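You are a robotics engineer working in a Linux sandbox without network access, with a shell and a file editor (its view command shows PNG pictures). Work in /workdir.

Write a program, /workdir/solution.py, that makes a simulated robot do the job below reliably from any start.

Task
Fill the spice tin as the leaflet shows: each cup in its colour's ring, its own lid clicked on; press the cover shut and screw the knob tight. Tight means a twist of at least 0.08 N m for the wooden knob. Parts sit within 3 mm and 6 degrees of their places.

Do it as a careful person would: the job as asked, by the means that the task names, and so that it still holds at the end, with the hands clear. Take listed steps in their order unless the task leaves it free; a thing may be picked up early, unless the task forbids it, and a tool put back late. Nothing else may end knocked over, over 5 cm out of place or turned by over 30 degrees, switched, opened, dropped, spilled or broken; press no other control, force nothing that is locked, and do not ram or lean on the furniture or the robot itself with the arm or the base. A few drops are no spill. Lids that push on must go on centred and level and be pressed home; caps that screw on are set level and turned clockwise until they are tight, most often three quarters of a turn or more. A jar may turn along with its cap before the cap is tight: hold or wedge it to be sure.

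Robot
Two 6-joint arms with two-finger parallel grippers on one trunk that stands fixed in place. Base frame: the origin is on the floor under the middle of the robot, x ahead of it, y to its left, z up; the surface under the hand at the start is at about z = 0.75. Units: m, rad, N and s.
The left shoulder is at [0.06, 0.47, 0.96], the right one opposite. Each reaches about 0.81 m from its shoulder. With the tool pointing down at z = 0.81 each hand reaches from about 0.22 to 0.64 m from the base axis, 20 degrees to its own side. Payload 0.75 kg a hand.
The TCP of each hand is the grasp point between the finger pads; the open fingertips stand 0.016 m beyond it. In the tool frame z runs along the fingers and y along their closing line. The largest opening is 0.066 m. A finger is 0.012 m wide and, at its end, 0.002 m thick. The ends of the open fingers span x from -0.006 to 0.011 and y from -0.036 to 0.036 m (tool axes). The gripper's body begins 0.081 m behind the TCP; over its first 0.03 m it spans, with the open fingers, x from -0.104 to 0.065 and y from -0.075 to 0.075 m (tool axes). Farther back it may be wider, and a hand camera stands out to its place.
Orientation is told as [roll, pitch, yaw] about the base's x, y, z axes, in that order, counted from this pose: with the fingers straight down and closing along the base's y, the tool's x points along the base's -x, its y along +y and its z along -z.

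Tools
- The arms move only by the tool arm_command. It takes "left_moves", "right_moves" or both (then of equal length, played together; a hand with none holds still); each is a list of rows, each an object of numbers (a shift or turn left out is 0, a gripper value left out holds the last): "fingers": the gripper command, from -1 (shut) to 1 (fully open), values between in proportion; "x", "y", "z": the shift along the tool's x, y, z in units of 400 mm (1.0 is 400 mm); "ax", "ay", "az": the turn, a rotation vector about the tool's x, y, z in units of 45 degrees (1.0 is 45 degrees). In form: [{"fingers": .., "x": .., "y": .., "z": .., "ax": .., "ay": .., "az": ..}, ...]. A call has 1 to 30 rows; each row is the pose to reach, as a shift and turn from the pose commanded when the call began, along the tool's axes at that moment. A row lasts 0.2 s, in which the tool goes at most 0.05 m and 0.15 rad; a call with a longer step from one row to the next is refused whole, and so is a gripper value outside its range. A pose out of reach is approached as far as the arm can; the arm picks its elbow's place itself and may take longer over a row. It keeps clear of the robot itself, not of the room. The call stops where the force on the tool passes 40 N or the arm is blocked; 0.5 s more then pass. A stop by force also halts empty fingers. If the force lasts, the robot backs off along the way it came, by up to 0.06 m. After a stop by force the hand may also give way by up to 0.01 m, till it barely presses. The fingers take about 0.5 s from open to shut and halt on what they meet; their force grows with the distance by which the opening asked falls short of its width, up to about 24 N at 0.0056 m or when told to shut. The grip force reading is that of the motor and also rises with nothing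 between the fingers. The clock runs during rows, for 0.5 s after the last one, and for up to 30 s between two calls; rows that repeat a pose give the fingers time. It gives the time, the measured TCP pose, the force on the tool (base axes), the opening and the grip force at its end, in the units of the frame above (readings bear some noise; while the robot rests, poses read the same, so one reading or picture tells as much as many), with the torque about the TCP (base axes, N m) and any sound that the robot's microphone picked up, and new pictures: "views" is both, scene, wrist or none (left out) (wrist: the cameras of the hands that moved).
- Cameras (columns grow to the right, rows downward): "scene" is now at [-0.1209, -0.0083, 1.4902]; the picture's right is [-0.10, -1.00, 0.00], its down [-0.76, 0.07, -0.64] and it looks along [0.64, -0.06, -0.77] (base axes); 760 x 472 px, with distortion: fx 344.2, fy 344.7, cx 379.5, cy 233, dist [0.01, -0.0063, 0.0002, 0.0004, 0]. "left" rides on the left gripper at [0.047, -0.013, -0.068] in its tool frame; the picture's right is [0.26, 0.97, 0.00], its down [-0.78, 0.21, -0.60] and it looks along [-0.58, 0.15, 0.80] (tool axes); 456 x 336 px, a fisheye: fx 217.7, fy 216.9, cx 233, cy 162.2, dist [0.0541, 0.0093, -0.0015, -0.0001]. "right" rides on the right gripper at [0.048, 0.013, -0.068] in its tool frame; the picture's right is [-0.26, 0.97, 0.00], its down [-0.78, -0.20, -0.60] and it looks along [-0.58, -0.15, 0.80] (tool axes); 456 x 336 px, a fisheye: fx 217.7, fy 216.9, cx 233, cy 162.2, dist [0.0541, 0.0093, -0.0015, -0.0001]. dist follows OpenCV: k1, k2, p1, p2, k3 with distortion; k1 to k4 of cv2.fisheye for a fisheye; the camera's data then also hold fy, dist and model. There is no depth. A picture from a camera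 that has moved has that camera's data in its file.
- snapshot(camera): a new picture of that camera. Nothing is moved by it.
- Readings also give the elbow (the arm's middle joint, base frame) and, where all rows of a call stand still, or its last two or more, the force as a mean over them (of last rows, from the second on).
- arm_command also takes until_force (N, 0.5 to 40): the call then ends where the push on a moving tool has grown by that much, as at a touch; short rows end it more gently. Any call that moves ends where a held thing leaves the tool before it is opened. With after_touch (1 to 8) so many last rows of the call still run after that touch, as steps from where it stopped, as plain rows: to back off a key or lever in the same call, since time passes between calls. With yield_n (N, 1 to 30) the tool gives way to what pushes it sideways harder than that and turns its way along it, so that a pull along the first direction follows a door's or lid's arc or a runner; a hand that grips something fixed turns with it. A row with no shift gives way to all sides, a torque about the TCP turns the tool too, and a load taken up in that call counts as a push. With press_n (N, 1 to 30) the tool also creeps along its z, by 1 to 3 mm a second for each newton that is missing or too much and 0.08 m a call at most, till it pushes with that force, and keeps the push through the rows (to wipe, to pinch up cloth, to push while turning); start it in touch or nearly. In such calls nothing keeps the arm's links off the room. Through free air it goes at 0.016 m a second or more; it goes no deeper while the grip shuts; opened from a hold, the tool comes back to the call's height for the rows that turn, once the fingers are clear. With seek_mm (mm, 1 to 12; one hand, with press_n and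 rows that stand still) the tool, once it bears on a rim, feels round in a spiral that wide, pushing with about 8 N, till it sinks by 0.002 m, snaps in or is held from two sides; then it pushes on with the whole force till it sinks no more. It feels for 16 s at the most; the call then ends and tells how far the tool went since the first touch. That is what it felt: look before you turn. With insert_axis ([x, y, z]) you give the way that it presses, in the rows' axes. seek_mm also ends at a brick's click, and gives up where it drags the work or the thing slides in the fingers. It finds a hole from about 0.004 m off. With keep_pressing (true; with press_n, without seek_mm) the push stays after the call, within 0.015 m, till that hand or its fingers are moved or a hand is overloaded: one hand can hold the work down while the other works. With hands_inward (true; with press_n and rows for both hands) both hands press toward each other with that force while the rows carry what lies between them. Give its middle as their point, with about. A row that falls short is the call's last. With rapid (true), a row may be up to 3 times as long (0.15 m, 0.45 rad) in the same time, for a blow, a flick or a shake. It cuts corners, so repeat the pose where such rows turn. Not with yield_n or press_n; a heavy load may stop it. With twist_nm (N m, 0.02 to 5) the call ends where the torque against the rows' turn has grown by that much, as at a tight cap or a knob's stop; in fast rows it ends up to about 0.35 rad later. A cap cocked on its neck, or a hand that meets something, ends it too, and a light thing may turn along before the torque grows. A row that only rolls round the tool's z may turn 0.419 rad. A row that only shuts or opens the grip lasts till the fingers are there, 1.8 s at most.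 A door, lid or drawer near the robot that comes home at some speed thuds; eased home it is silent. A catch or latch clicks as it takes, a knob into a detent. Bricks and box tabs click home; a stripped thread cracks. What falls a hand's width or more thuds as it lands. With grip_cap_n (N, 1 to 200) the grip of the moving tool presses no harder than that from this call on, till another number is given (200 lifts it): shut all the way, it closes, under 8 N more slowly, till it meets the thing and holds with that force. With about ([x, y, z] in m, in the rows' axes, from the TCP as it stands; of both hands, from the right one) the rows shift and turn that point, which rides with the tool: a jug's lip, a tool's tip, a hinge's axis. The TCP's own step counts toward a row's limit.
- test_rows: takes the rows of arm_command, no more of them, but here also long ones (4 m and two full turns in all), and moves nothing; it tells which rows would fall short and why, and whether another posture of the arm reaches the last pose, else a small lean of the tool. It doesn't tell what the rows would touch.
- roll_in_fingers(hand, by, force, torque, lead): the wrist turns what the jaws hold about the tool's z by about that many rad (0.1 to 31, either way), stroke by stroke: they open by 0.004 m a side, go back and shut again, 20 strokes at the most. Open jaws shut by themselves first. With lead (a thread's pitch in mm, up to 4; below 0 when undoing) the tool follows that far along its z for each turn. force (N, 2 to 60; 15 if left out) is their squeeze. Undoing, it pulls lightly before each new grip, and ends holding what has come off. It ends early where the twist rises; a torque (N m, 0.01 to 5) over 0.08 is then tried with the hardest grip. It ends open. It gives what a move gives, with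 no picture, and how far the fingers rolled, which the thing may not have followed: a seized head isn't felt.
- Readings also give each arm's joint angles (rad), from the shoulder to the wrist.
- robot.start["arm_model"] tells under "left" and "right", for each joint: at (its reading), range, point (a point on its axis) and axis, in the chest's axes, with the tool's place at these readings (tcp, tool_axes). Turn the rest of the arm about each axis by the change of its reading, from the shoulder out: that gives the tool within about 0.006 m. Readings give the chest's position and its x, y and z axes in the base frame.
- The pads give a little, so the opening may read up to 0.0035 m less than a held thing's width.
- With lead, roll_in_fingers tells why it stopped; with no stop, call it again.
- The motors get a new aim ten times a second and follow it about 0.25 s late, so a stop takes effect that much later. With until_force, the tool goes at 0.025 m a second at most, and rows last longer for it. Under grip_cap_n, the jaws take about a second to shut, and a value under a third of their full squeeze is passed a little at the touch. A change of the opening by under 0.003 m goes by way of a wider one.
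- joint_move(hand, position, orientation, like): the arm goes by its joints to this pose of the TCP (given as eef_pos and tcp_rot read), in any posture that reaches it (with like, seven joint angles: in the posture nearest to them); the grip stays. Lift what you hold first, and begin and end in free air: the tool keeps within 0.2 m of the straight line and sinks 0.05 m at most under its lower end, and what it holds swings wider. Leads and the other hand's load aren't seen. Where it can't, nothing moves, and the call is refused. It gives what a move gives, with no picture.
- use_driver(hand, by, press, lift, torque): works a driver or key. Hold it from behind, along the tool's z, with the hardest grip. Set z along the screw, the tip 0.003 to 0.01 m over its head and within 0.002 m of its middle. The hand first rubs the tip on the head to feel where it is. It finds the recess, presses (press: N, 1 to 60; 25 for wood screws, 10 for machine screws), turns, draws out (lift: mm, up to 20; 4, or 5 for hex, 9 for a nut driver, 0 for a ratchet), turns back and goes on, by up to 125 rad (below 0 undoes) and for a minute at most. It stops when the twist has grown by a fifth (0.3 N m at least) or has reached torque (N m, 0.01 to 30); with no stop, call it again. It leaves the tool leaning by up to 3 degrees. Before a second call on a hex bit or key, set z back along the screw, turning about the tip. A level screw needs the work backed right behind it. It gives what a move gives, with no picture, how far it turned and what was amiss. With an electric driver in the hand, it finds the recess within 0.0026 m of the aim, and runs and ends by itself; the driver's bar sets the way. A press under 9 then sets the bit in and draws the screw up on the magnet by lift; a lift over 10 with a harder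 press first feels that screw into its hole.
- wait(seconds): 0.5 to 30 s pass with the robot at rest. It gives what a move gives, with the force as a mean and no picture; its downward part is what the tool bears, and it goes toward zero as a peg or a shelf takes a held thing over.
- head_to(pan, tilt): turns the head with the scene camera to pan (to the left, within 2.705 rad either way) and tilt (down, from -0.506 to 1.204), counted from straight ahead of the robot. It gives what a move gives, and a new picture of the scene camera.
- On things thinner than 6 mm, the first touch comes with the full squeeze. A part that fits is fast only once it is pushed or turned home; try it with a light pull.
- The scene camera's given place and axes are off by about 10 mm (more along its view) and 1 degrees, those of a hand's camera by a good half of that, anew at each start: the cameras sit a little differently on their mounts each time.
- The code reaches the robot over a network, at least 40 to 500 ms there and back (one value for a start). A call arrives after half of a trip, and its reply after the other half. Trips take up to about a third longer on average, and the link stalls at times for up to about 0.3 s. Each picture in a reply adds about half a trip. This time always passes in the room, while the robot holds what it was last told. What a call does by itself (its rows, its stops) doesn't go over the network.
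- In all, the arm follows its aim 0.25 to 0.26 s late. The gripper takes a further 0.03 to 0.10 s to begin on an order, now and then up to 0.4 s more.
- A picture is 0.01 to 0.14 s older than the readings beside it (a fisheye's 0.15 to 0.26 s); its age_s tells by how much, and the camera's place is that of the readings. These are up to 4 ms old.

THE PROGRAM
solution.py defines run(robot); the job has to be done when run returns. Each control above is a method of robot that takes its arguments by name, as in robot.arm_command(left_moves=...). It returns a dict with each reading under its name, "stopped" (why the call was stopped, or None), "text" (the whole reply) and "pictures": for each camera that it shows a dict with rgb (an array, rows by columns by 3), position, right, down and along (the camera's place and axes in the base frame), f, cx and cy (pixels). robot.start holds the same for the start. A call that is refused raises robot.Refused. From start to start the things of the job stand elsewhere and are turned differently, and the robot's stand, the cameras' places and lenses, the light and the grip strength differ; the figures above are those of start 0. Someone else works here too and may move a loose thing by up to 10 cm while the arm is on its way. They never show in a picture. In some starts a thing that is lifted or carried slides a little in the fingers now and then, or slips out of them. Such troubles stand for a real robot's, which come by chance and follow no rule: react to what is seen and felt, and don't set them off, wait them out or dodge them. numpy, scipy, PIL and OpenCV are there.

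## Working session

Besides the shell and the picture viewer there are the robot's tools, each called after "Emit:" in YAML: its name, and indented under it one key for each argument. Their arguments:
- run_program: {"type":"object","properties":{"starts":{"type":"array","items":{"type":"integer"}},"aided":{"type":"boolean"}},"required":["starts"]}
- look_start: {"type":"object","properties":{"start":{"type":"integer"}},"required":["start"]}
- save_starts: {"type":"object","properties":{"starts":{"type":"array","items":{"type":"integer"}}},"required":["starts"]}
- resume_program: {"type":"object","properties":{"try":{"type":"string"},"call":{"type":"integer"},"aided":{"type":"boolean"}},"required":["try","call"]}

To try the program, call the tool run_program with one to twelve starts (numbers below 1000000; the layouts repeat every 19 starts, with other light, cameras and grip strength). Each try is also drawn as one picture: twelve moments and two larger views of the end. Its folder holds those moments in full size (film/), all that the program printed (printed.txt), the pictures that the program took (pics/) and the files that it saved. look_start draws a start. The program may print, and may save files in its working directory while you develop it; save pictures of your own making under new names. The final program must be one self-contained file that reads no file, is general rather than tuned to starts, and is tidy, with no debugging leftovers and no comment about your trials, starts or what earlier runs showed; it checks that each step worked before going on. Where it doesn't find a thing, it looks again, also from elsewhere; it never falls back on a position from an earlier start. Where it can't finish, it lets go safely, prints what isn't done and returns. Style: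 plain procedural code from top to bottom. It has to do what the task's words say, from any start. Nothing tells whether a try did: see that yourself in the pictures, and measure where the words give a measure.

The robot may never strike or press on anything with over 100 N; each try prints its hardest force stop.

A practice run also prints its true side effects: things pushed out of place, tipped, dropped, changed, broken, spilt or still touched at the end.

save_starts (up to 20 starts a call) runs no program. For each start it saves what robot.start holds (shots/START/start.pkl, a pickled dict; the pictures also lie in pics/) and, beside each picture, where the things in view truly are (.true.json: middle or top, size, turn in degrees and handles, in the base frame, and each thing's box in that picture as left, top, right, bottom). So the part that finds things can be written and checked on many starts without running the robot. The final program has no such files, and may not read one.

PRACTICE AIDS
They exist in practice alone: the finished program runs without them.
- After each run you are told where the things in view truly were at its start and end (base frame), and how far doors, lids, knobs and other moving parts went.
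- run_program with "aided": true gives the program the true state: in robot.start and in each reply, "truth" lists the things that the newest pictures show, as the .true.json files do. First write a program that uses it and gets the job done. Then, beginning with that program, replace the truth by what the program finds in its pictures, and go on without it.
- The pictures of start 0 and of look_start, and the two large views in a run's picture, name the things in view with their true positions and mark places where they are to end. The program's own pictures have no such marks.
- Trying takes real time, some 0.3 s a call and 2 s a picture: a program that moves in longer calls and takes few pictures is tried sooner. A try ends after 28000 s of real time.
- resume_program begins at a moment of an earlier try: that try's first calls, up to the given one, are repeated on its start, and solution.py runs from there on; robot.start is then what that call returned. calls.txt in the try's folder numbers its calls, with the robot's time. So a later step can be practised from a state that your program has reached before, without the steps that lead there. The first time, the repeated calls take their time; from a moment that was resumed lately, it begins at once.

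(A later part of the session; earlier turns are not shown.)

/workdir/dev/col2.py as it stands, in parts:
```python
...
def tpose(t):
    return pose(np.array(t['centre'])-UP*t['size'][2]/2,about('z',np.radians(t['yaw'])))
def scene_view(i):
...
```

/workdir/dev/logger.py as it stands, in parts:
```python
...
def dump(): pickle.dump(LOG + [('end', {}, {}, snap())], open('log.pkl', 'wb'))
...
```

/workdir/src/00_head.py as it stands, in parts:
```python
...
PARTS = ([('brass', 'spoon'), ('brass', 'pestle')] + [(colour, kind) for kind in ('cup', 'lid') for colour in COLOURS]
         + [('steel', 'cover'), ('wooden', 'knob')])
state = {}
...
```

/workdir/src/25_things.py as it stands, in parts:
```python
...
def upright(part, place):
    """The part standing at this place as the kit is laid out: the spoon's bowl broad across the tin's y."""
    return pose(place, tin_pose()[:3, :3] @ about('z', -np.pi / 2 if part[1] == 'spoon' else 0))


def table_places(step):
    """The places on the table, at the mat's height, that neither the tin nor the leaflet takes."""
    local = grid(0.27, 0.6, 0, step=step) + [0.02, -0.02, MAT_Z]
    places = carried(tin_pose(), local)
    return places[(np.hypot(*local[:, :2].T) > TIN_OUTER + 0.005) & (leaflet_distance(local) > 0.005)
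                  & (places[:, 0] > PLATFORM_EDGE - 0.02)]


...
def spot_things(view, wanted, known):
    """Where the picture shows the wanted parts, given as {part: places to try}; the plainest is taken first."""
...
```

```bash
cd /workdir && cat src/30_motion.py src/35_plan.py src/40_survey.py dev/logger.py dev/core.py dev/build.sh dev/e7.py
```

```text
# ---------------------------------------------------------------- moving the arms

def wrist_of(hand, tool):
    return tool[..., :3, 3] - HAND_LENGTH * tool[..., :3, 2] - SHOULDER[hand]


def band_and_sag(q):
    """Each joint's dead band, and how far the arm's weight pulls it from its motor's aim."""
    reach = (about('y', q[1]) @ UPPER_ARM)[0] + FOREARM * np.sin(q[1] + q[2]) - 0.45
    lean = (about('y', q[1] + q[2]) @ about('z', q[3]) @ about('y', q[4]))[0, 2]
    return (np.array([4.2, 11.7 + 22 * reach, 6.7, 1.9, 1.2, 5.3]) / 1000,
            np.array([0, 16 + 55 * reach + 5 * lean, 7.5, 0, 1.2 + 8 * lean, 0]) / 1000)


def row_between(start, end):
    step = change_between(np.eye(4), np.linalg.inv(start) @ end) / ([0.4] * 3 + [np.pi / 4] * 3)
    return dict(zip(('x', 'y', 'z', 'ax', 'ay', 'az'), step.tolist()))


def command(hand, rows, **options):
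    state['reading'] = state['robot'].arm_command(**{hand + '_moves': rows}, **options)
    return state['reading']


def follow(hand, path, gap=None, touching=False, **options):
    """Take the tool through these poses. Each motor's aim leads its joint by the dead band, in the way that it goes."""
    first = q = read_joints(hand)
    slack = state['slack'][hand]
    aim = q - band_and_sag(q)[1] + slack
    aims = [forward(hand, aim)]
    for tool in path:
        goal = inverse(hand, tool) - offsets(hand)[:6]
        band, sag = band_and_sag(goal)
        slack = np.clip(slack + 25 * (goal - q), -0.85 * band, 0.85 * band)
        q, aim = goal, goal - sag + slack
        last, step = aims[-1], change_between(aims[-1], forward(hand, aim))
        count = int(max(np.linalg.norm(step[:3]) / 0.047, np.linalg.norm(step[3:]) / 0.143)) + 1
        aims += [nudge(last, step * (i + 1) / count) for i in range(count)]
    aims.append(aims[-1])
    for i in range(0, len(aims) - 1, 30):
        rows = [row_between(aims[i], end) for end in aims[i + 1:i + 31]]
        if gap is not None:
            rows[0]['fingers'] = 2 * gap / OPEN - 1
        if command(hand, rows, **options)['stopped']:
            state['slack'][hand] = np.zeros(6)
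            return False
    q = read_joints(hand)
    band, sag = band_and_sag(q)
    left = aim + sag - q
    dragged = (np.abs(slack) > 0.84 * band) & ((q - first) * np.sign(slack) > 0.0008) & (len(aims) < 7)
    state['slack'][hand] = left if touching else np.where(dragged, np.sign(slack) * band, np.clip(left, -band, band))
    return True


def line(start, end, step=0.02):
    change = change_between(start, end)
    count = int(max(np.linalg.norm(change[:3]) / step, np.linalg.norm(change[3:]) / 0.12)) + 1
    return [nudge(start, change * (i + 1) / count) for i in range(count)]


def glide(hand, goal, step=0.02, **options):
    return follow(hand, line(tool_pose(hand), goal, step), **options)


def settle(hand, goal, point=FINGERTIP, within=0.0005):
    """Correct until this point of the tool is where it lies in the goal pose."""
    for _ in range(4):
        miss = carried(tool_pose(hand), point) - carried(goal, point)
        if np.linalg.norm(miss * [1, 1, 0.5]) < within or not glide(hand, goal):
            break


def work_fingers(hand, gap, **options):
    command(hand, [{'fingers': 2 * gap / OPEN - 1}, {}], **options)
    return state['reading'][hand + '_finger_gap']


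def levelled(frame):
    axis = np.cross(frame[:3, 2], UP)
    return nudge(frame, np.r_[0, 0, 0, unit(axis) * tilt_of(frame)])


def arch(hand, start, goal, held=None, bulge=0.03, draw_in=0.0):
    """A way between two poses: the wrist goes over a flat arch and turns within its range, a held thing stays level."""
    q0, q1, w0, w1 = inverse(hand, start), inverse(hand, goal), wrist_of(hand, start), wrist_of(hand, goal)
    count = int(max((np.linalg.norm(w1 - w0) + 2 * draw_in) / 0.025, np.abs(q1 - q0).max() / 0.09)) + 3
    path = []
    for t in np.arange(1, count) / count:
        t = (t + t * t * (3 - 2 * t)) / 2
        wrist = w0 + t * (w1 - w0) + bulge * np.sin(np.pi * t) * UP
        radius = min(np.hypot(*wrist[:2]) - draw_in * np.sin(np.pi * t), np.sqrt(REACH ** 2 - wrist[2] ** 2))
        wrist[:2] = radius * unit(wrist[:2])
        q = np.r_[inverse(hand, pose(SHOULDER[hand] + wrist + HAND_LENGTH * UP))[:3], (q0 + t * (q1 - q0))[3:]]
        axes = forward(hand, q)[:3, :3]
        if held is not None:
            axes = levelled(pose(axes=axes) @ held)[:3, :3] @ held[:3, :3].T
        path.append(pose(SHOULDER[hand] + wrist + HAND_LENGTH * axes[:, 2], axes))
    return path + [goal]


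def park_pose(hand):
    return pose(SHOULDER[hand] + [0.26, 0, 0.04], FINGERS_DOWN)


# ---------------------------------------------------------------- planning

def hand_points(gap):
    """Points on the fingers, the camera and the gripper's body, in the tool frame."""
    fingers = finger_slices(gap, 24)
    fingers = np.concatenate([fingers, (fingers + np.roll(fingers, 1, 2)) / 2], 2).reshape(-1, 3)
    return np.vstack([fingers, grid(0.012, 0.024, 0, step=0.012) + [0.047, 0, -0.06],
                      grid(0.0875, 0.075, 0, step=0.0125) + [-0.0195, 0, -0.077]])


def clearance(points, things):
    """The least distance from these points to the tin, the leaflet, the platform and these things."""
    local = carried(np.linalg.inv(tin_pose()), points)
    gaps = [np.maximum(np.abs(np.hypot(*local[:, :2].T) - 0.1005) - 0.0015, local[:, 2] - RIM_Z).min(),
            leaflet_distance(local).min() - 0.003,
            np.maximum(points[:, 0] - PLATFORM_EDGE, points[:, 2] - PLATFORM_TOP).min() - 0.002]
    low = points[local[:, 2] < 0.1]
    for (_, kind), frame in things.items() if len(low) else ():
        x, y, z = ((low - frame[:3, 3]) @ frame[:3, :3]).T
        gaps.append(np.maximum(np.hypot(x, y) - SIZE[kind][0], z - SIZE[kind][1]).min())
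        if kind == 'cover':
            gaps.append(np.maximum(np.hypot(x, y) - 0.013, z - 0.032).min())
    return min(gaps)


def strain(hand, tool, reach=REACH):
    """0 for an easy posture, growing toward the arm's limits, and infinite beyond them."""
    stretch = np.linalg.norm(wrist_of(hand, tool))
    if not 0.2 < stretch < reach:
        return np.inf
    q = inverse(hand, tool)
    if abs(q[3]) > 1.35 or not 0.3 < q[4] < 2.05 or abs(q[5]) > 2.85:
        return np.inf
    return max(0, stretch - 0.57) * 12 + max(0, 0.7 - q[4]) + max(0, abs(q[5]) - 2.2) * 0.3 + abs(q[5]) * 0.02


def viewpoint(hand, target, yaw, distance):
    """A free pose from which the hand's camera sees the target between the fingers, looking about toward yaw."""
    mount, best = mount_pose(hand)[:3, 3], (np.inf, None)
    for turned in (0, -0.25, 0.25, -0.5, 0.5, -0.8, 0.8):
        for lean in (0, 0.15, 0.3, 0.45):
            for farther in (0, 0.04, 0.08):
                axes = tool_axes(yaw + turned, lean)
                tool = pose(target - axes @ (mount + (distance + farther) * unit([0, 0, 0.035] - mount)), axes)
                cost = abs(turned) + 0.8 * lean + 5 * farther + strain(hand, tool)
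                if cost < best[0] and tool[2, 3] > tin_pose()[2, 3] + 0.1 and \
                        clearance(carried(tool, hand_points(OPEN)), known_things()) > 0.025:
                    best = (cost, tool)
    return best[1]


def bearing_from(hand, place):
    return np.arctan2(*(place - SHOULDER[hand])[1::-1])


def travel(hand, goal, part=None, held=None, **options):
    """Go to a pose over the first arch that is free."""
    points, things = hand_points(OPEN)[::3], known_things(part)
    if part:
        points = np.vstack([points, corners_of(held, SIZE[part[1]][0], 0, SIZE[part[1]][1])])
    start, best = tool_pose(hand), (-np.inf, None)
    for bulge, draw_in in ((0.02, 0), (0.05, 0.05), (0.06, 0.12), (0.08, 0.2)):
        path = arch(hand, start, goal, held, bulge, draw_in)
        room = [clearance(carried(tool, points), things) for tool in path]
        best = max(best, (min(room), path), key=lambda option: option[0])
        if min(room) > min(0.02, room[0] - 0.002, room[-1] - 0.002):
            break
    state['room'] = best[0]
    return follow(hand, path if min(room) >= best[0] else best[1], **options)


def park(hand):
    if np.linalg.norm(change_between(tool_pose(hand), park_pose(hand))) > 0.1:
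        travel(hand, park_pose(hand), gap=OPEN)


# ---------------------------------------------------------------- looking round

def look(hand):
    picture = state['robot'].snapshot(camera=hand)['pictures'][hand]
    q = read_joints(hand)
    view = make_view(picture, camera_pose(hand, q), hand, q, state['reading'][hand + '_finger_gap'])
    return dict(view, white=state['white'].get(hand))


def look_at(hand, target, yaw, distance):
    tool = viewpoint(hand, target, yaw, distance)
    if tool is None:
        return None
    park(HANDS[1 - HANDS.index(hand)])
    travel(hand, tool, gap=OPEN)
    return look(hand)


def scene_view():
    picture = state['robot'].snapshot(camera='scene')['pictures']['scene']
    return make_view(picture, given_frame(picture))


def find_tin():
    """Find the tin in the scene camera's picture, turning the head if need be, and tie that camera to it."""
    for turn_head in (None, (0.0, 0.9), (0.3, 0.8), (-0.3, 0.8)):
        if turn_head:
            state['reading'] = state['robot'].head_to(pan=turn_head[0], tilt=turn_head[1])
        view = scene_view()
        tin = search_rings(view, pose([0.45, 0, PLATE_HEIGHT]), 0.35, np.radians(np.arange(-12, 13, 4)))
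        seen, _, share, _ = fit_outline(view, rings_outline, tin, np.diag([0.01, 0.01, 0.012, 0.018, 0.018, 0.04]) ** 2,
                                        lambda points, eye: behind_tin_wall(points, eye, tin), reaches=(2, 1.5, 1.5, 1))
        if share > 0.6:
            state['calib'][24:] = *tin[:3, 3], np.arctan2(seen[1, 0], seen[0, 0])
            state['scene'] = np.linalg.inv(seen) @ view['frame']
            return view
    raise Unfinished('the tin is not to be seen')


def tie_to_tin(view):
    view['frame'] = tin_pose() @ state['scene']
    view['white'] = mat_colour(view)
    return view


def calibrate(hand):
    """Look at the tin from three sides, and at the fingers; gives the pictures."""
    views = []
    for turned, distance in ((0, 0.26), (0.9, 0.24), (-0.9, 0.24), (0.4, 0.3), (-0.4, 0.3)):
        middle = tin_pose()[:3, 3]
        view = look_at(hand, middle, bearing_from(hand, middle) + turned, distance) if len(views) < 3 else None
        if view and (calibrate_on_fingers(view, not views) or views) and calibrate_on_tin(view, {}, len(views) < 2):
            views.append(view)
    if len(views) < 2:
        raise Unfinished(f'the {hand} camera does not make out the tin and its own fingers')
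    state['white'][hand] = np.median([mat_colour(view) for view in views], axis=0)
    return views


def look_over_table(hand):
    """Pictures of this hand's side of the table, and of the places that the tin and the platform hide."""
    side, views = 1 if hand == 'left' else -1, []
    for x, y, yaw in ((0.14, 0.03, -1.2), (0.1, 0.33, 0), (-0.1, 0.36, 0.3), (-0.1, 0.15, -0.6)):
        target = carried(tin_pose(), np.array([x, side * y, MAT_Z]))
        view = look_at(hand, target, side * yaw, 0.28)
        if view:
            calibrate_on_tin(view, {})
            views.append(view)
    return views


def begin(robot):
    joint_and_mount = [0.01, 0.01, 0.01, 0.035, 0.035, 0.04, 0.004, 0.004, 0.006, 0.01, 0.01, 0.01]
    state.update(robot=robot, reading=robot.start, calib=np.r_[np.zeros(24), 0.45, 0, PLATE_HEIGHT, 0],
                 spread=np.diag(2 * joint_and_mount + [0.012, 0.012, 0.0015, 0.02]) ** 2,
                 slack={hand: np.zeros(6) for hand in HANDS}, loose={}, placed={}, white={})
    state['mount'] = {hand: np.linalg.inv(tool_pose(hand)) @ given_frame(robot.start['pictures'][hand]) for hand in HANDS}
    for hand in HANDS:
        follow(hand, arch(hand, tool_pose(hand), park_pose(hand)), gap=OPEN)
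    scene, views = find_tin(), []
    for hand in HANDS[::-1]:
        views += calibrate(hand) + look_over_table(hand)
    return scene, views


# ---- development only
import pickle, copy, zlib
np.set_printoptions(precision=4, suppress=True, linewidth=170)
LOG = []
def say(*a): print('[%d %.0f]' % (len(LOG) - 1, state['reading']['clock']), *a, file=open('say.txt', 'a'))
def mm(x): return (np.asarray(x) * 1000).round(1)
def snap(): return copy.deepcopy({k: v for k, v in state.items() if k not in ('robot', 'reading')})
class Logged:
    def __init__(self, robot): self.r = robot; self.start = robot.start; self.Refused = robot.Refused; LOG.append(('start', {}, robot.start, None))
    def __getattr__(self, name):
        def call(**kw):
            before = snap()
            reply = getattr(self.r, name)(**kw)
            LOG.append((name, kw, reply, before))
            extra = [l for l in reply['text'].split('\n') if l and not l.startswith(('clock', 'left_', 'right_', 'chest', 'head pan', 'left joints', 'right joints', 'truth'))]
            if name != 'snapshot' and (extra or reply.get('stopped')): say('   !', name, reply.get('stopped'), ' | '.join(extra)[:400])
            return reply
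        return call
def dump(): pickle.dump(LOG + [('end', {}, {}, snap())], open('log.pkl', 'wb'))
def truth(name):
    words = name.split()
    for e in LOG[::-1]:
        for t in e[2].get('truth', []) or []:
            if t['name'].split()[0] == words[0] and t['name'].split()[-1] == words[-1]: return t

def traced(name, after):
    f = globals()[name]
    def g(*a, **k):
        r = f(*a, **k); after(r, *a, **k); return r
    globals()[name] = g
traced('calibrate_on_tin', lambda r, v, *a, **k: say('  tin', v['hand'], r, '%.2f' % state['fit'][0], state['fit'][1], mm(state['fit'][2])))
traced('travel', lambda r, h, goal, *a, **k: say(' travel', h, goal[:3, 3].round(3), 'room', mm(state['room']), 'err', mm(change_between(goal, tool_pose(h)))))
import sys, glob, pickle, json; sys.path.insert(0,'/workdir/dev')
for _f in sorted(glob.glob('/workdir/src/*.py')): exec(compile(open(_f).read(),_f,'exec'))
from view import sheet
np.set_printoptions(precision=4, suppress=True, linewidth=170)
def overlay(view, items, z=2, crop=None):
    im=cv2.resize(view['image'].astype(np.uint8),None,fx=z,fy=z,interpolation=cv2.INTER_CUBIC)
    for pts,col in items:
        for u in project(view,pts): 
            x,y=((u+.5)*z-.5).round().astype(int)
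            if 0<=x<im.shape[1]-1 and 0<=y<im.shape[0]-1: im[y:y+2,x:x+2]=col
    if crop is not None:
        c=((project(view,np.array(crop[0],float))+.5)*z).astype(int); r=crop[1]
        im=cv2.copyMakeBorder(im,r,r,r,r,cv2.BORDER_CONSTANT); c=np.clip(c,0,np.array(im.shape[1::-1])-2*r); im=im[c[1]:c[1]+2*r,c[0]:c[0]+2*r]
    return im
#!/bin/bash
cd /workdir
if [ -z "$1" ]; then cat src/*.py > solution.py; else cat src/*.py dev/logger.py dev/$1.py > solution.py; fi
python -c "compile(open('/workdir/solution.py').read(),'s','exec')" && wc -l solution.py
def run(robot):
    try:
        scene, views = begin(Logged(robot))
        pickle.dump((snap(), scene, [{k: v[k].astype(np.uint8) if k == 'image' else v[k] for k in v if isinstance(k, str) and k != 'clear'} for v in views]), open('views.pkl', 'wb'))
    finally:
        dump()
```

View /workdir/start0/pics/000_scene.png

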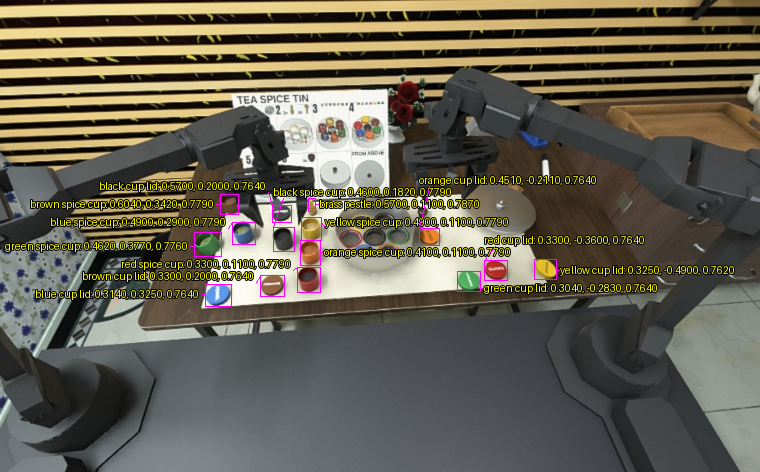

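```bash
cd /workdir && cat dev/view.py dev/sv.py dev/col2.py dev/sp1.py dev/m3.py dev/pl.py; ls runs/010_start22 runs/010_start22/pics | head -50; cat runs/010_start22/say.txt | head -50; python -c "
import json
t=json.load(open('start0/pics/000_scene.true.json')) if __import__('os').path.exists('start0/pics/000_scene.true.json') else None
print(str(t)[:1500])"; ls shots/0 shots/0/pics
```

```text
import cv2, numpy as np
def sheet(ims, cols=2, z=2.0, out='pics/a.png', rot=False):
    ims=[cv2.rotate(i,cv2.ROTATE_180) if rot else i for i in ims]
    H=max(i.shape[0] for i in ims); W=max(i.shape[1] for i in ims)
    ims=[cv2.copyMakeBorder(i,0,H-i.shape[0],0,W-i.shape[1],cv2.BORDER_CONSTANT) for i in ims]
    while len(ims)%cols: ims.append(ims[0]*0)
    im=np.vstack([np.hstack(ims[i:i+cols]) for i in range(0,len(ims),cols)])
    if z!=1: im=cv2.resize(im,None,fx=z,fy=z,interpolation=cv2.INTER_CUBIC if z>1 else cv2.INTER_AREA)
    cv2.imwrite('/workdir/'+out,np.ascontiguousarray(im[:,:,::-1]))
exec(open('/workdir/dev/core.py').read())
def load_survey(i):
    L=pickle.load(open(glob.glob('/workdir/runs/00[78]_start%d/log.pkl'%i)[0],'rb'))
    r=L[-2][2]; p=r['pictures']['scene']
    T={}
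    for t in json.load(open('/workdir/shots/%d/pics/000_scene.true.json'%i))['things']+r.get('truth',[]): T[t['name'].split()[0]+' '+t['name'].split()[-1]]=t
    return make_view(p,given_frame(p)),T,L
def topview(v,x0,x1,y0,y1,z,res):
    P=np.stack(np.meshgrid(np.arange(x1,x0,-res),np.arange(y1,y0,-res),[z],indexing='ij'),-1)[:,:,0]
    return sample(v['image'],project(v,P)).astype(np.uint8)
if __name__=='__main__':
    ims=[]
    for i in (1,2,3,6,8,10,11,12,14,15,17,18):
        v,T,L=load_survey(i); im=topview(v,0.15,0.85,-0.75,0.6,0.76,0.003).copy(); cv2.putText(im,str(i),(5,20),0,.7,(255,0,255),2); ims.append(im)
    sheet(ims,3,1)
exec(open('/workdir/dev/sv.py').read().split("if __name__")[0])
def tpose(t):
    return pose(np.array(t['centre'])-UP*t['size'][2]/2,about('z',np.radians(t['yaw'])))
def scene_view(i):
    v,T,L=load_survey(i)
    tin=search_rings(v,pose([0.42,-0.05,PLATE_HEIGHT]),0.3,np.radians([-4,0,4]))
    prior=np.diag([.004,.004,.001,.002,.002,.04])**2
    seen,post,share,n=fit_outline(v,rings_outline,tin,prior,lambda p,e:behind_tin_wall(p,e,tin),reaches=(1.5,1.5,1,1))
    true=pose(np.array(T['brass pestle']['centre'])-[.12,.17,.008])
    v['frame']=true@np.linalg.inv(seen)@v['frame']
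    v['white']=np.percentile(sample(v['image'],project(v,carried(true,0.135*spokes(60)+MAT_Z*UP))),70,axis=0)
    return v,T,true
def feats(c,white):
    c=np.log((c+8)/white); return np.stack([c[...,0]-c[...,1],c[...,2]-c[...,1],c.max(-1)],-1)
if __name__=='__main__':
    F={}; E=[]
    for i in range(19):
        v,T,tin=scene_view(i)
        for part in PARTS[:-2]:
            t=T[' '.join(part)]
            if t['centre'][0]<0.24: continue
            f=search_outline(v,shape_of(part),[tpose(t)],grid(.016,.016,0,step=.001),nothing_hidden,0.6)
            rows=visible_outline(v,shape_of(part),f,nothing_hidden); rows=rows[rows[:,9:].any(1)]
            px,nn=drawn(v,rows,f); F.setdefault(part,[]).append(np.median(feats(sample(v['image'],px-1.7*nn),v['white']),0)); E.append((f-tpose(t))[:2,3])
    for p in F: print(p,np.median(F[p],0).round(2),np.std(F[p],0).round(2),'paint',feats(np.array(PAINT[p[0]]),np.ones(3)*200).round(2))
    print(np.percentile(np.abs(E),[50,90,99],axis=0)*1e3)
exec(open('/workdir/dev/col2.py').read().split("if __name__=='__main__':\n    F=")[0])
import time
ims=[]
for i in range(19):
    v,T,tin=scene_view(i); state['calib']=np.r_[np.zeros(24),tin[:3,3],0]; t0=time.time()
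    P=table_places(0.003)
    found=spot_things(v,{p:(P if p[1]!='cover' else table_places(0.004)) for p in PARTS},{})
    line=[]
    for p in PARTS:
        sc=state['scores'][p]
        if p[1] in('cover','knob'): line.append('%s %.2f %s'%(p[1],sc,(found[p][:2,3]-tin[:2,3]).round(3) if p in found else None)); continue
        e=np.linalg.norm(found[p][:2,3]-T[' '.join(p)]['centre'][:2])*1e3 if p in found else -1
        if e<0 or e>13 or sc<0.33: line.append('%s-%s %.2f e%d'%(p[0],p[1],sc,e))
    print(i,'%.1fs'%(time.time()-t0),'; '.join(line))
exec(open('/workdir/dev/m1.py').read().split("if __name__")[0])
from scipy.optimize import least_squares
def lathe(profile, eye, colour=None, creases=(), count=None):
    profile=np.array(profile,float)
    faces=unit(np.diff(np.vstack([[0,profile[0,1]],profile,[0,profile[-1,1]]]),axis=0)[:,::-1]*[1,-1])
    parts=[]; ids=[]
    for i,(r,z) in enumerate(profile):
        rows=circle(r,z,colour,count=count)
        lower,upper=(rows[:,6:9]*f[0]+UP*f[1] for f in faces[i:i+2])
        a,b=(((eye-rows[:,:3])*n).sum(1)>0 for n in (lower,upper))
        rows[:,6:9]=lower+upper; rows[a&b,9:]=0
        k=(a!=b)|(a&(i in creases)); parts.append(rows[k]); ids+= [(i,0)]*k.sum()
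    for i,(a,b) in enumerate(zip(profile,profile[1:])):
        if b[1]>a[1]:
            f=flanks(a,b,eye,colour,int(np.clip(np.hypot(*(b-a))*600,2,10))); parts.append(f); ids+=[(i,t) for t in (f[:,2]-a[1])/(b[1]-a[1])]
    rows=np.vstack(parts); ids=np.array(ids)
    ray=rows[:,None,:3]+np.linspace(0.0005,0.03,30)[:,None]*unit(eye-rows[:,:3])[:,None]
    k=~(np.hypot(ray[...,0],ray[...,1])<np.interp(ray[...,2],profile[:,1],profile[:,0],0,0)-0.0002).any(1)
    return rows[k],ids[k]
def mvfit(views,prof,x0,c0,sd,creases=(),reaches=(6,4,3,2,2,1.5),tilt=False,colour=None,zmin=-1,vs=0.7):
    n=len(x0); X=np.r_[x0,np.array(c0)*1e3,0,0,np.zeros(3*len(views))]; X0=X.copy()
    SD=np.r_[sd,30,30,3,[100 if tilt else .01]*2,[vs]*(3*len(views))]
    fr=lambda X,i:pose((X[n:n+3]+X[n+5+3*i:n+8+3*i])/1e3,turn([X[n+3]/1e3,X[n+4]/1e3,0]))
    for w in reaches:
        obs=[]
        for i,v in enumerate(views):
            F=fr(X,i); eye=carried(np.linalg.inv(F),v['frame'][:3,3])
            rows,ids=lathe(np.array(prof(X[:n]))/1e3,eye,colour,creases,60)
            k=(sample(clear_pixels(v),project(v,carried(F,rows[:,:3])))>.99)&(rows[:,2]>zmin); rows,ids=rows[k],ids[k]
            px,nn=drawn(v,rows,F); d,wo=find_edges(v,px,nn,rows[:,9:],w)
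            obs.append((unit(rows[:,:3]*[1,1,0]),ids.sum(1),px+d[:,None]*nn,nn,wo))
        def f(X):
            P=np.array(prof(X[:n]))/1e3; out=[(X-X0)/SD*.5]
            for i,(v,(o,t,u,nn,wo)) in enumerate(zip(views,obs)):
                p=o*np.interp(t,np.arange(len(P)),P[:,0])[:,None]+UP*np.interp(t,np.arange(len(P)),P[:,1])[:,None]
                out.append(((project(v,carried(fr(X,i),p))-u)*nn).sum(1)*wo)
            return np.concatenate(out)
        o=least_squares(f,X,loss='cauchy',f_scale=0.25*w); X=o.x
    print('shape',X[:n].round(2),'at',X[n:n+5].round(1),'views',X[n+5:].round(1),'res',np.median(abs(o.fun)).round(2))
    out=[]
    for i,v in enumerate(views):
        F=fr(X,i); rows,_=lathe(np.array(prof(X[:n]))/1e3,carried(np.linalg.inv(F),v['frame'][:3,3]),colour,creases,60)
        out.append((v,carried(F,rows[rows[:,2]>zmin,:3]),F))
    return out
def bright(v): return dict(v,image=255*(v['image']/255)**.7)
if __name__=='__main__':
    ims=[]
    o=mvfit(VS['knob'],lambda x:[(x[0],0),(x[0],x[1]),(x[2],x[3]),(x[2],x[4]),(x[5],x[6])],[8,12,13,18,22,9,27],[.53,-.206,.757],[2]*7,creases=(3,4),reaches=(10,7,5,3,2,2,1.5))
    ims+=[overlay(bright(v),[(p,(255,0,255))],3,(F[:3,3]+.013*UP,110)) for v,p,F in o]
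    o=mvfit(VS['cover'][:4],lambda x:[(x[0],0),(x[0],x[1]),(x[2],x[3]),(x[4],x[3]+.01),(x[4],x[5])],[13.5,9,11,11.5,2,21],[.54,-.442,.771],[2]*6,creases=(0,1,2),reaches=(10,7,5,3,2,2,1.5))
    ims+=[overlay(bright(v),[(p,(255,0,255))],3,(F[:3,3]+.013*UP,110)) for v,p,F in o]
    sheet(ims,4,1.4)
exec(open('/workdir/dev/core.py').read())
from scipy.optimize import least_squares
L=pickle.load(open('runs/009_start12/log.pkl','rb'))
state.update(L[1][3]); state['calib']=np.r_[np.zeros(24),0.35,-0.11,0.779,0]; state['placed']={}; state['loose']={}
state['spread']=np.diag(([.01,.01,.01,.035,.035,.04,.004,.004,.006,.01,.01,.01]*2+[1e-4,1e-4,1e-4,1e-3]))**2
V=[]; n={'left':0,'right':0}
for i,e in enumerate(L):
    if e[0]=='snapshot':
        h=e[1]['camera']; state['reading']=L[i-1][2]; q=read_joints(h); v=make_view(e[2]['pictures'][h],camera_pose(h,q),h,q,.066)
        if n[h]<3: calibrate_on_fingers(v,n[h]==0)
        ok=calibrate_on_tin(v,{},n[h]<2); n[h]+=1; print(h,ok,'%.2f'%state['fit'][0],state['fit'][1],(state['fit'][2]*1e3).round(1),mat_colour(v)); V.append(v)
ims=[]
for v in (V[5],V[6],V[7],V[10]):
    ys=np.arange(-.3,.4,.01)
    ims.append(overlay(dict(v,image=255*(v['image']/255)**.6),[(np.c_[0*ys+x,ys,0*ys+z],c) for x,z,c in ((.17,.833,(255,0,0)),(.18,.833,(0,255,0)),(.19,.833,(0,0,255)))]+
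      [(carried(tin_pose(),np.array([[.165+.36*t,y,TABLE_Z+t] for t in np.arange(0,.28,.01) for y in(-.06,.36)]+[[.165,y,TABLE_Z] for y in np.arange(-.06,.36,.01)])),(255,0,255))],1.5))
sheet(ims,2,1,rot=True)
runs/010_start22:
calls.txt
film
film.png
log.pkl
pics
printed.txt
say.txt
solution.py
views.pkl

runs/010_start22/pics:
000_left.json
000_left.png
000_right.json
000_right.png
000_scene.json
000_scene.png
004_scene.json
004_scene.png
006_right.json
006_right.png
009_right.json
009_right.png
012_right.json
012_right.png
015_right.json
015_right.png
017_right.json
017_right.png
020_right.json
020_right.png
022_right.json
022_right.png
026_left.json
026_left.png
029_left.json
029_left.png
032_left.json
032_left.png
034_left.json
034_left.png
037_left.json
037_left.png
039_left.json
039_left.png
042_left.json
042_left.png
[4 14]  travel right [ 0.389 -0.054  0.946] room 105.4 err [-0.5 -1.5  0.1  0.6  0.8 -3.7]
[5 14]   tin right True 0.93 343 [-5.6 18.1  3.2 60.6 57.5 28.8]
[6 18]  travel right [ 0.455 -0.096  0.923] room 81.6 err [-0.1  1.6  1.  -3.6 -0.1 -0.1]
[7 18]   tin right True 0.94 371 [ 1.2 -1.4  0.4  7.  -3.4 -2.2]
[8 25]  travel right [ 0.381 -0.006  0.924] room 81.5 err [ 1.7  0.6 -2.7  8.4 -1.  -3.5]
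[9 25]   tin right True 0.94 364 [ 1.2  2.   1.  -1.2  0.2  0.5]
[10 31]  travel right [ 0.534 -0.16   0.92 ] room 77.4 err [ -0.9  -0.3   0.7 -11.1   2.3   1.1]
[11 31]   tin right True 0.88 185 [-0.6 -1.7 -0.6 -1.4 -2.4 -1.4]
[12 35]  travel right [ 0.48  -0.337  0.949] room 72.9 err [ 1.5  1.6 -0.7  4.3 -5.4  3.3]
[13 35]   tin right False 0.00 0 [0. 0. 0. 0. 0. 0.]
[14 38]  travel right [ 0.288 -0.344  0.949] room 98.2 err [-1.2 -1.5  0.3 -0.3  2.4 -0.8]
[15 38]   tin right False 0.00 0 [0. 0. 0. 0. 0. 0.]
[16 41]  travel right [ 0.286 -0.194  0.949] room 98.2 err [-2.  -1.   1.1 -2.8 -0.4 -8.1]
[17 41]   tin right True 0.81 254 [ 0.  -1.2 -0.3  1.2 -0.9 -0.1]
[18 45]  travel right [ 0.32 -0.47  1.  ] room 104.4 err [ 4.1  4.6 -0.5  4.4  0.7 16.4]
[19 50]  travel left [0.388 0.033 0.937] room 94.8 err [ 2.7 -0.5  2.5  4.  -8.2  1.9]
[20 50]   tin left True 0.96 373 [-2.8 20.1 -1.1 20.1  7.2 35.6]
[21 54]  travel left [ 0.353 -0.032  0.912] room 69.6 err [  0.4  -0.8   1.9 -10.5  -4.5  -1.3]
[22 54]   tin left True 0.97 354 [-1.2 -1.3 -1.1 -3.4  0.3 -2.5]
[23 61]  travel left [0.449 0.06  0.925] room 73.4 err [ 0.6 -1.2  1.4 -1.1 -8.4  4. ]
[24 61]   tin left True 0.98 393 [ 1.5  0.5  0.6 -1.6  0.3 -1.7]
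[25 64]  travel left [0.525 0.12  0.922] room 78.9 err [ 1.8  0.7  0.2  3.2  4.3 -0. ]
[26 64]   tin left True 0.91 204 [ 1.5 -1.1 -0.1 -0.7  1.6  0.3]
[27 68]  travel left [0.482 0.295 0.95 ] room 73.0 err [-0.1 -0.7 -6.8  5.8  4.5  1. ]
[28 68]   tin left False 0.00 0 [0. 0. 0. 0. 0. 0.]
[29 71]  travel left [0.291 0.306 0.95 ] room 99.7 err [-1.2  0.9 -1.   6.3 11.2 -2.1]
[30 71]   tin left False 0.00 0 [0. 0. 0. 0. 0. 0.]
[31 74]  travel left [0.282 0.157 0.95 ] room 99.7 err [-2.4  1.2  1.  -0.2 -1.  11.6]
[32 74]   tin left True 0.84 261 [ 0.9  1.2  0.3  0.2 -2.  -0.4]
None
shots/0:
pics
start.pkl

shots/0/pics:
000_left.json
000_left.png
000_left.true.json
000_right.json
000_right.png
000_right.true.json
000_scene.json
000_scene.png
000_scene.true.json
```

```bash
cd /workdir && cat > dev/lay.py <<'E'
exec(open('/workdir/dev/col2.py').read().split("if __name__=='__main__':\n    F=")[0])
LAY={}
for i in range(19):
    v,T,tin=scene_view(i); state['calib']=np.r_[np.zeros(24),tin[:3,3],0]
    loose={p:upright(p,tpose(T[' '.join(p)])[:3,3]) for p in PARTS[:-2]}
    P=table_places(0.003)
    found=spot_things(v,{p:P for p in PARTS[-2:]},loose)
    loose.update(found); LAY[i]=(tin,loose)
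    print(i,tin[:2,3].round(2),[(p[1],found[p][:2,3].round(3),round(float(state['scores'][p]),2)) for p in found])
pickle.dump(LAY,open('dev/lay.pkl','wb'))
E
python dev/lay.py; python -c "
import json
t=json.load(open('/workdir/shots/0/pics/000_scene.true.json'))
print(t.keys()); print(t['things'][0]); print({k:v for k,v in t.items() if k!='things'})"
```

```text
0 [ 0.45 -0.06] [('knob', array([ 0.53 , -0.203]), 0.56), ('cover', array([ 0.539, -0.428]), 0.53)]
1 [ 0.35 -0.01] [('cover', array([ 0.424, -0.342]), 0.57), ('knob', array([ 0.508, -0.156]), 0.32)]
2 [ 0.45 -0.16] [('cover', array([ 0.494, -0.522]), 0.59), ('knob', array([ 0.599, -0.324]), 0.35)]
3 [ 0.45 -0.01] [('cover', array([ 0.518, -0.402]), 0.56), ('knob', array([0.254, 0.384]), 0.27)]
4 [ 0.4  -0.01] [('cover', array([ 0.468, -0.39 ]), 0.57), ('knob', array([0.207, 0.312]), 0.3)]
5 [ 0.45 -0.06] [('cover', array([ 0.521, -0.392]), 0.58), ('knob', array([0.254, 0.343]), 0.25)]
6 [ 0.45 -0.11] [('cover', array([ 0.533, -0.478]), 0.51), ('knob', array([0.26 , 0.407]), 0.27)]
7 [ 0.4  -0.01] [('knob', array([ 0.486, -0.147]), 0.56), ('cover', array([ 0.45 , -0.321]), 0.53)]
8 [ 0.4  -0.06] [('cover', array([ 0.459, -0.479]), 0.53), ('knob', array([ 0.543, -0.122]), 0.32)]
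9 [ 0.4  -0.06] [('knob', array([0.543, 0.013]), 0.53), ('cover', array([ 0.525, -0.431]), 0.51)]
10 [ 0.45 -0.16] [('cover', array([ 0.557, -0.519]), 0.53), ('knob', array([ 0.599, -0.129]), 0.47)]
11 [0.4  0.04] [('cover', array([ 0.504, -0.28 ]), 0.6), ('knob', array([0.54 , 0.119]), 0.52)]
12 [ 0.35 -0.11] [('cover', array([ 0.421, -0.514]), 0.49), ('knob', array([0.61 , 0.278]), 0.24)]
13 [ 0.4  -0.01] [('cover', array([ 0.549, -0.312]), 0.58), ('knob', array([ 0.477, -0.156]), 0.48)]
14 [ 0.35 -0.01] [('cover', array([ 0.4  , -0.342]), 0.62), ('knob', array([ 0.4  , -0.144]), 0.38)]
15 [ 0.5  -0.11] [('cover', array([ 0.607, -0.46 ]), 0.51), ('knob', array([ 0.262, -0.481]), 0.3)]
16 [ 0.35 -0.01] [('cover', array([ 0.388, -0.339]), 0.59), ('knob', array([ 0.628, -0.087]), 0.23)]
17 [0.45 0.04] [('cover', array([ 0.626, -0.223]), 0.55), ('knob', array([ 0.587, -0.022]), 0.35)]
18 [ 0.4  -0.16] [('knob', array([ 0.501, -0.327]), 0.58), ('cover', array([ 0.492, -0.501]), 0.56)]
dict_keys(['time_s', 'things'])
{'name': 'green spice cup', 'centre': [0.462, 0.377, 0.776], 'size': [0.048, 0.048, 0.042], 'yaw': -63.0, 'tilt': 13, 'foot_top_z': [0.748, 0.803], 'box': [194, 232, 221, 256]}
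{'time_s': 0.0}
```

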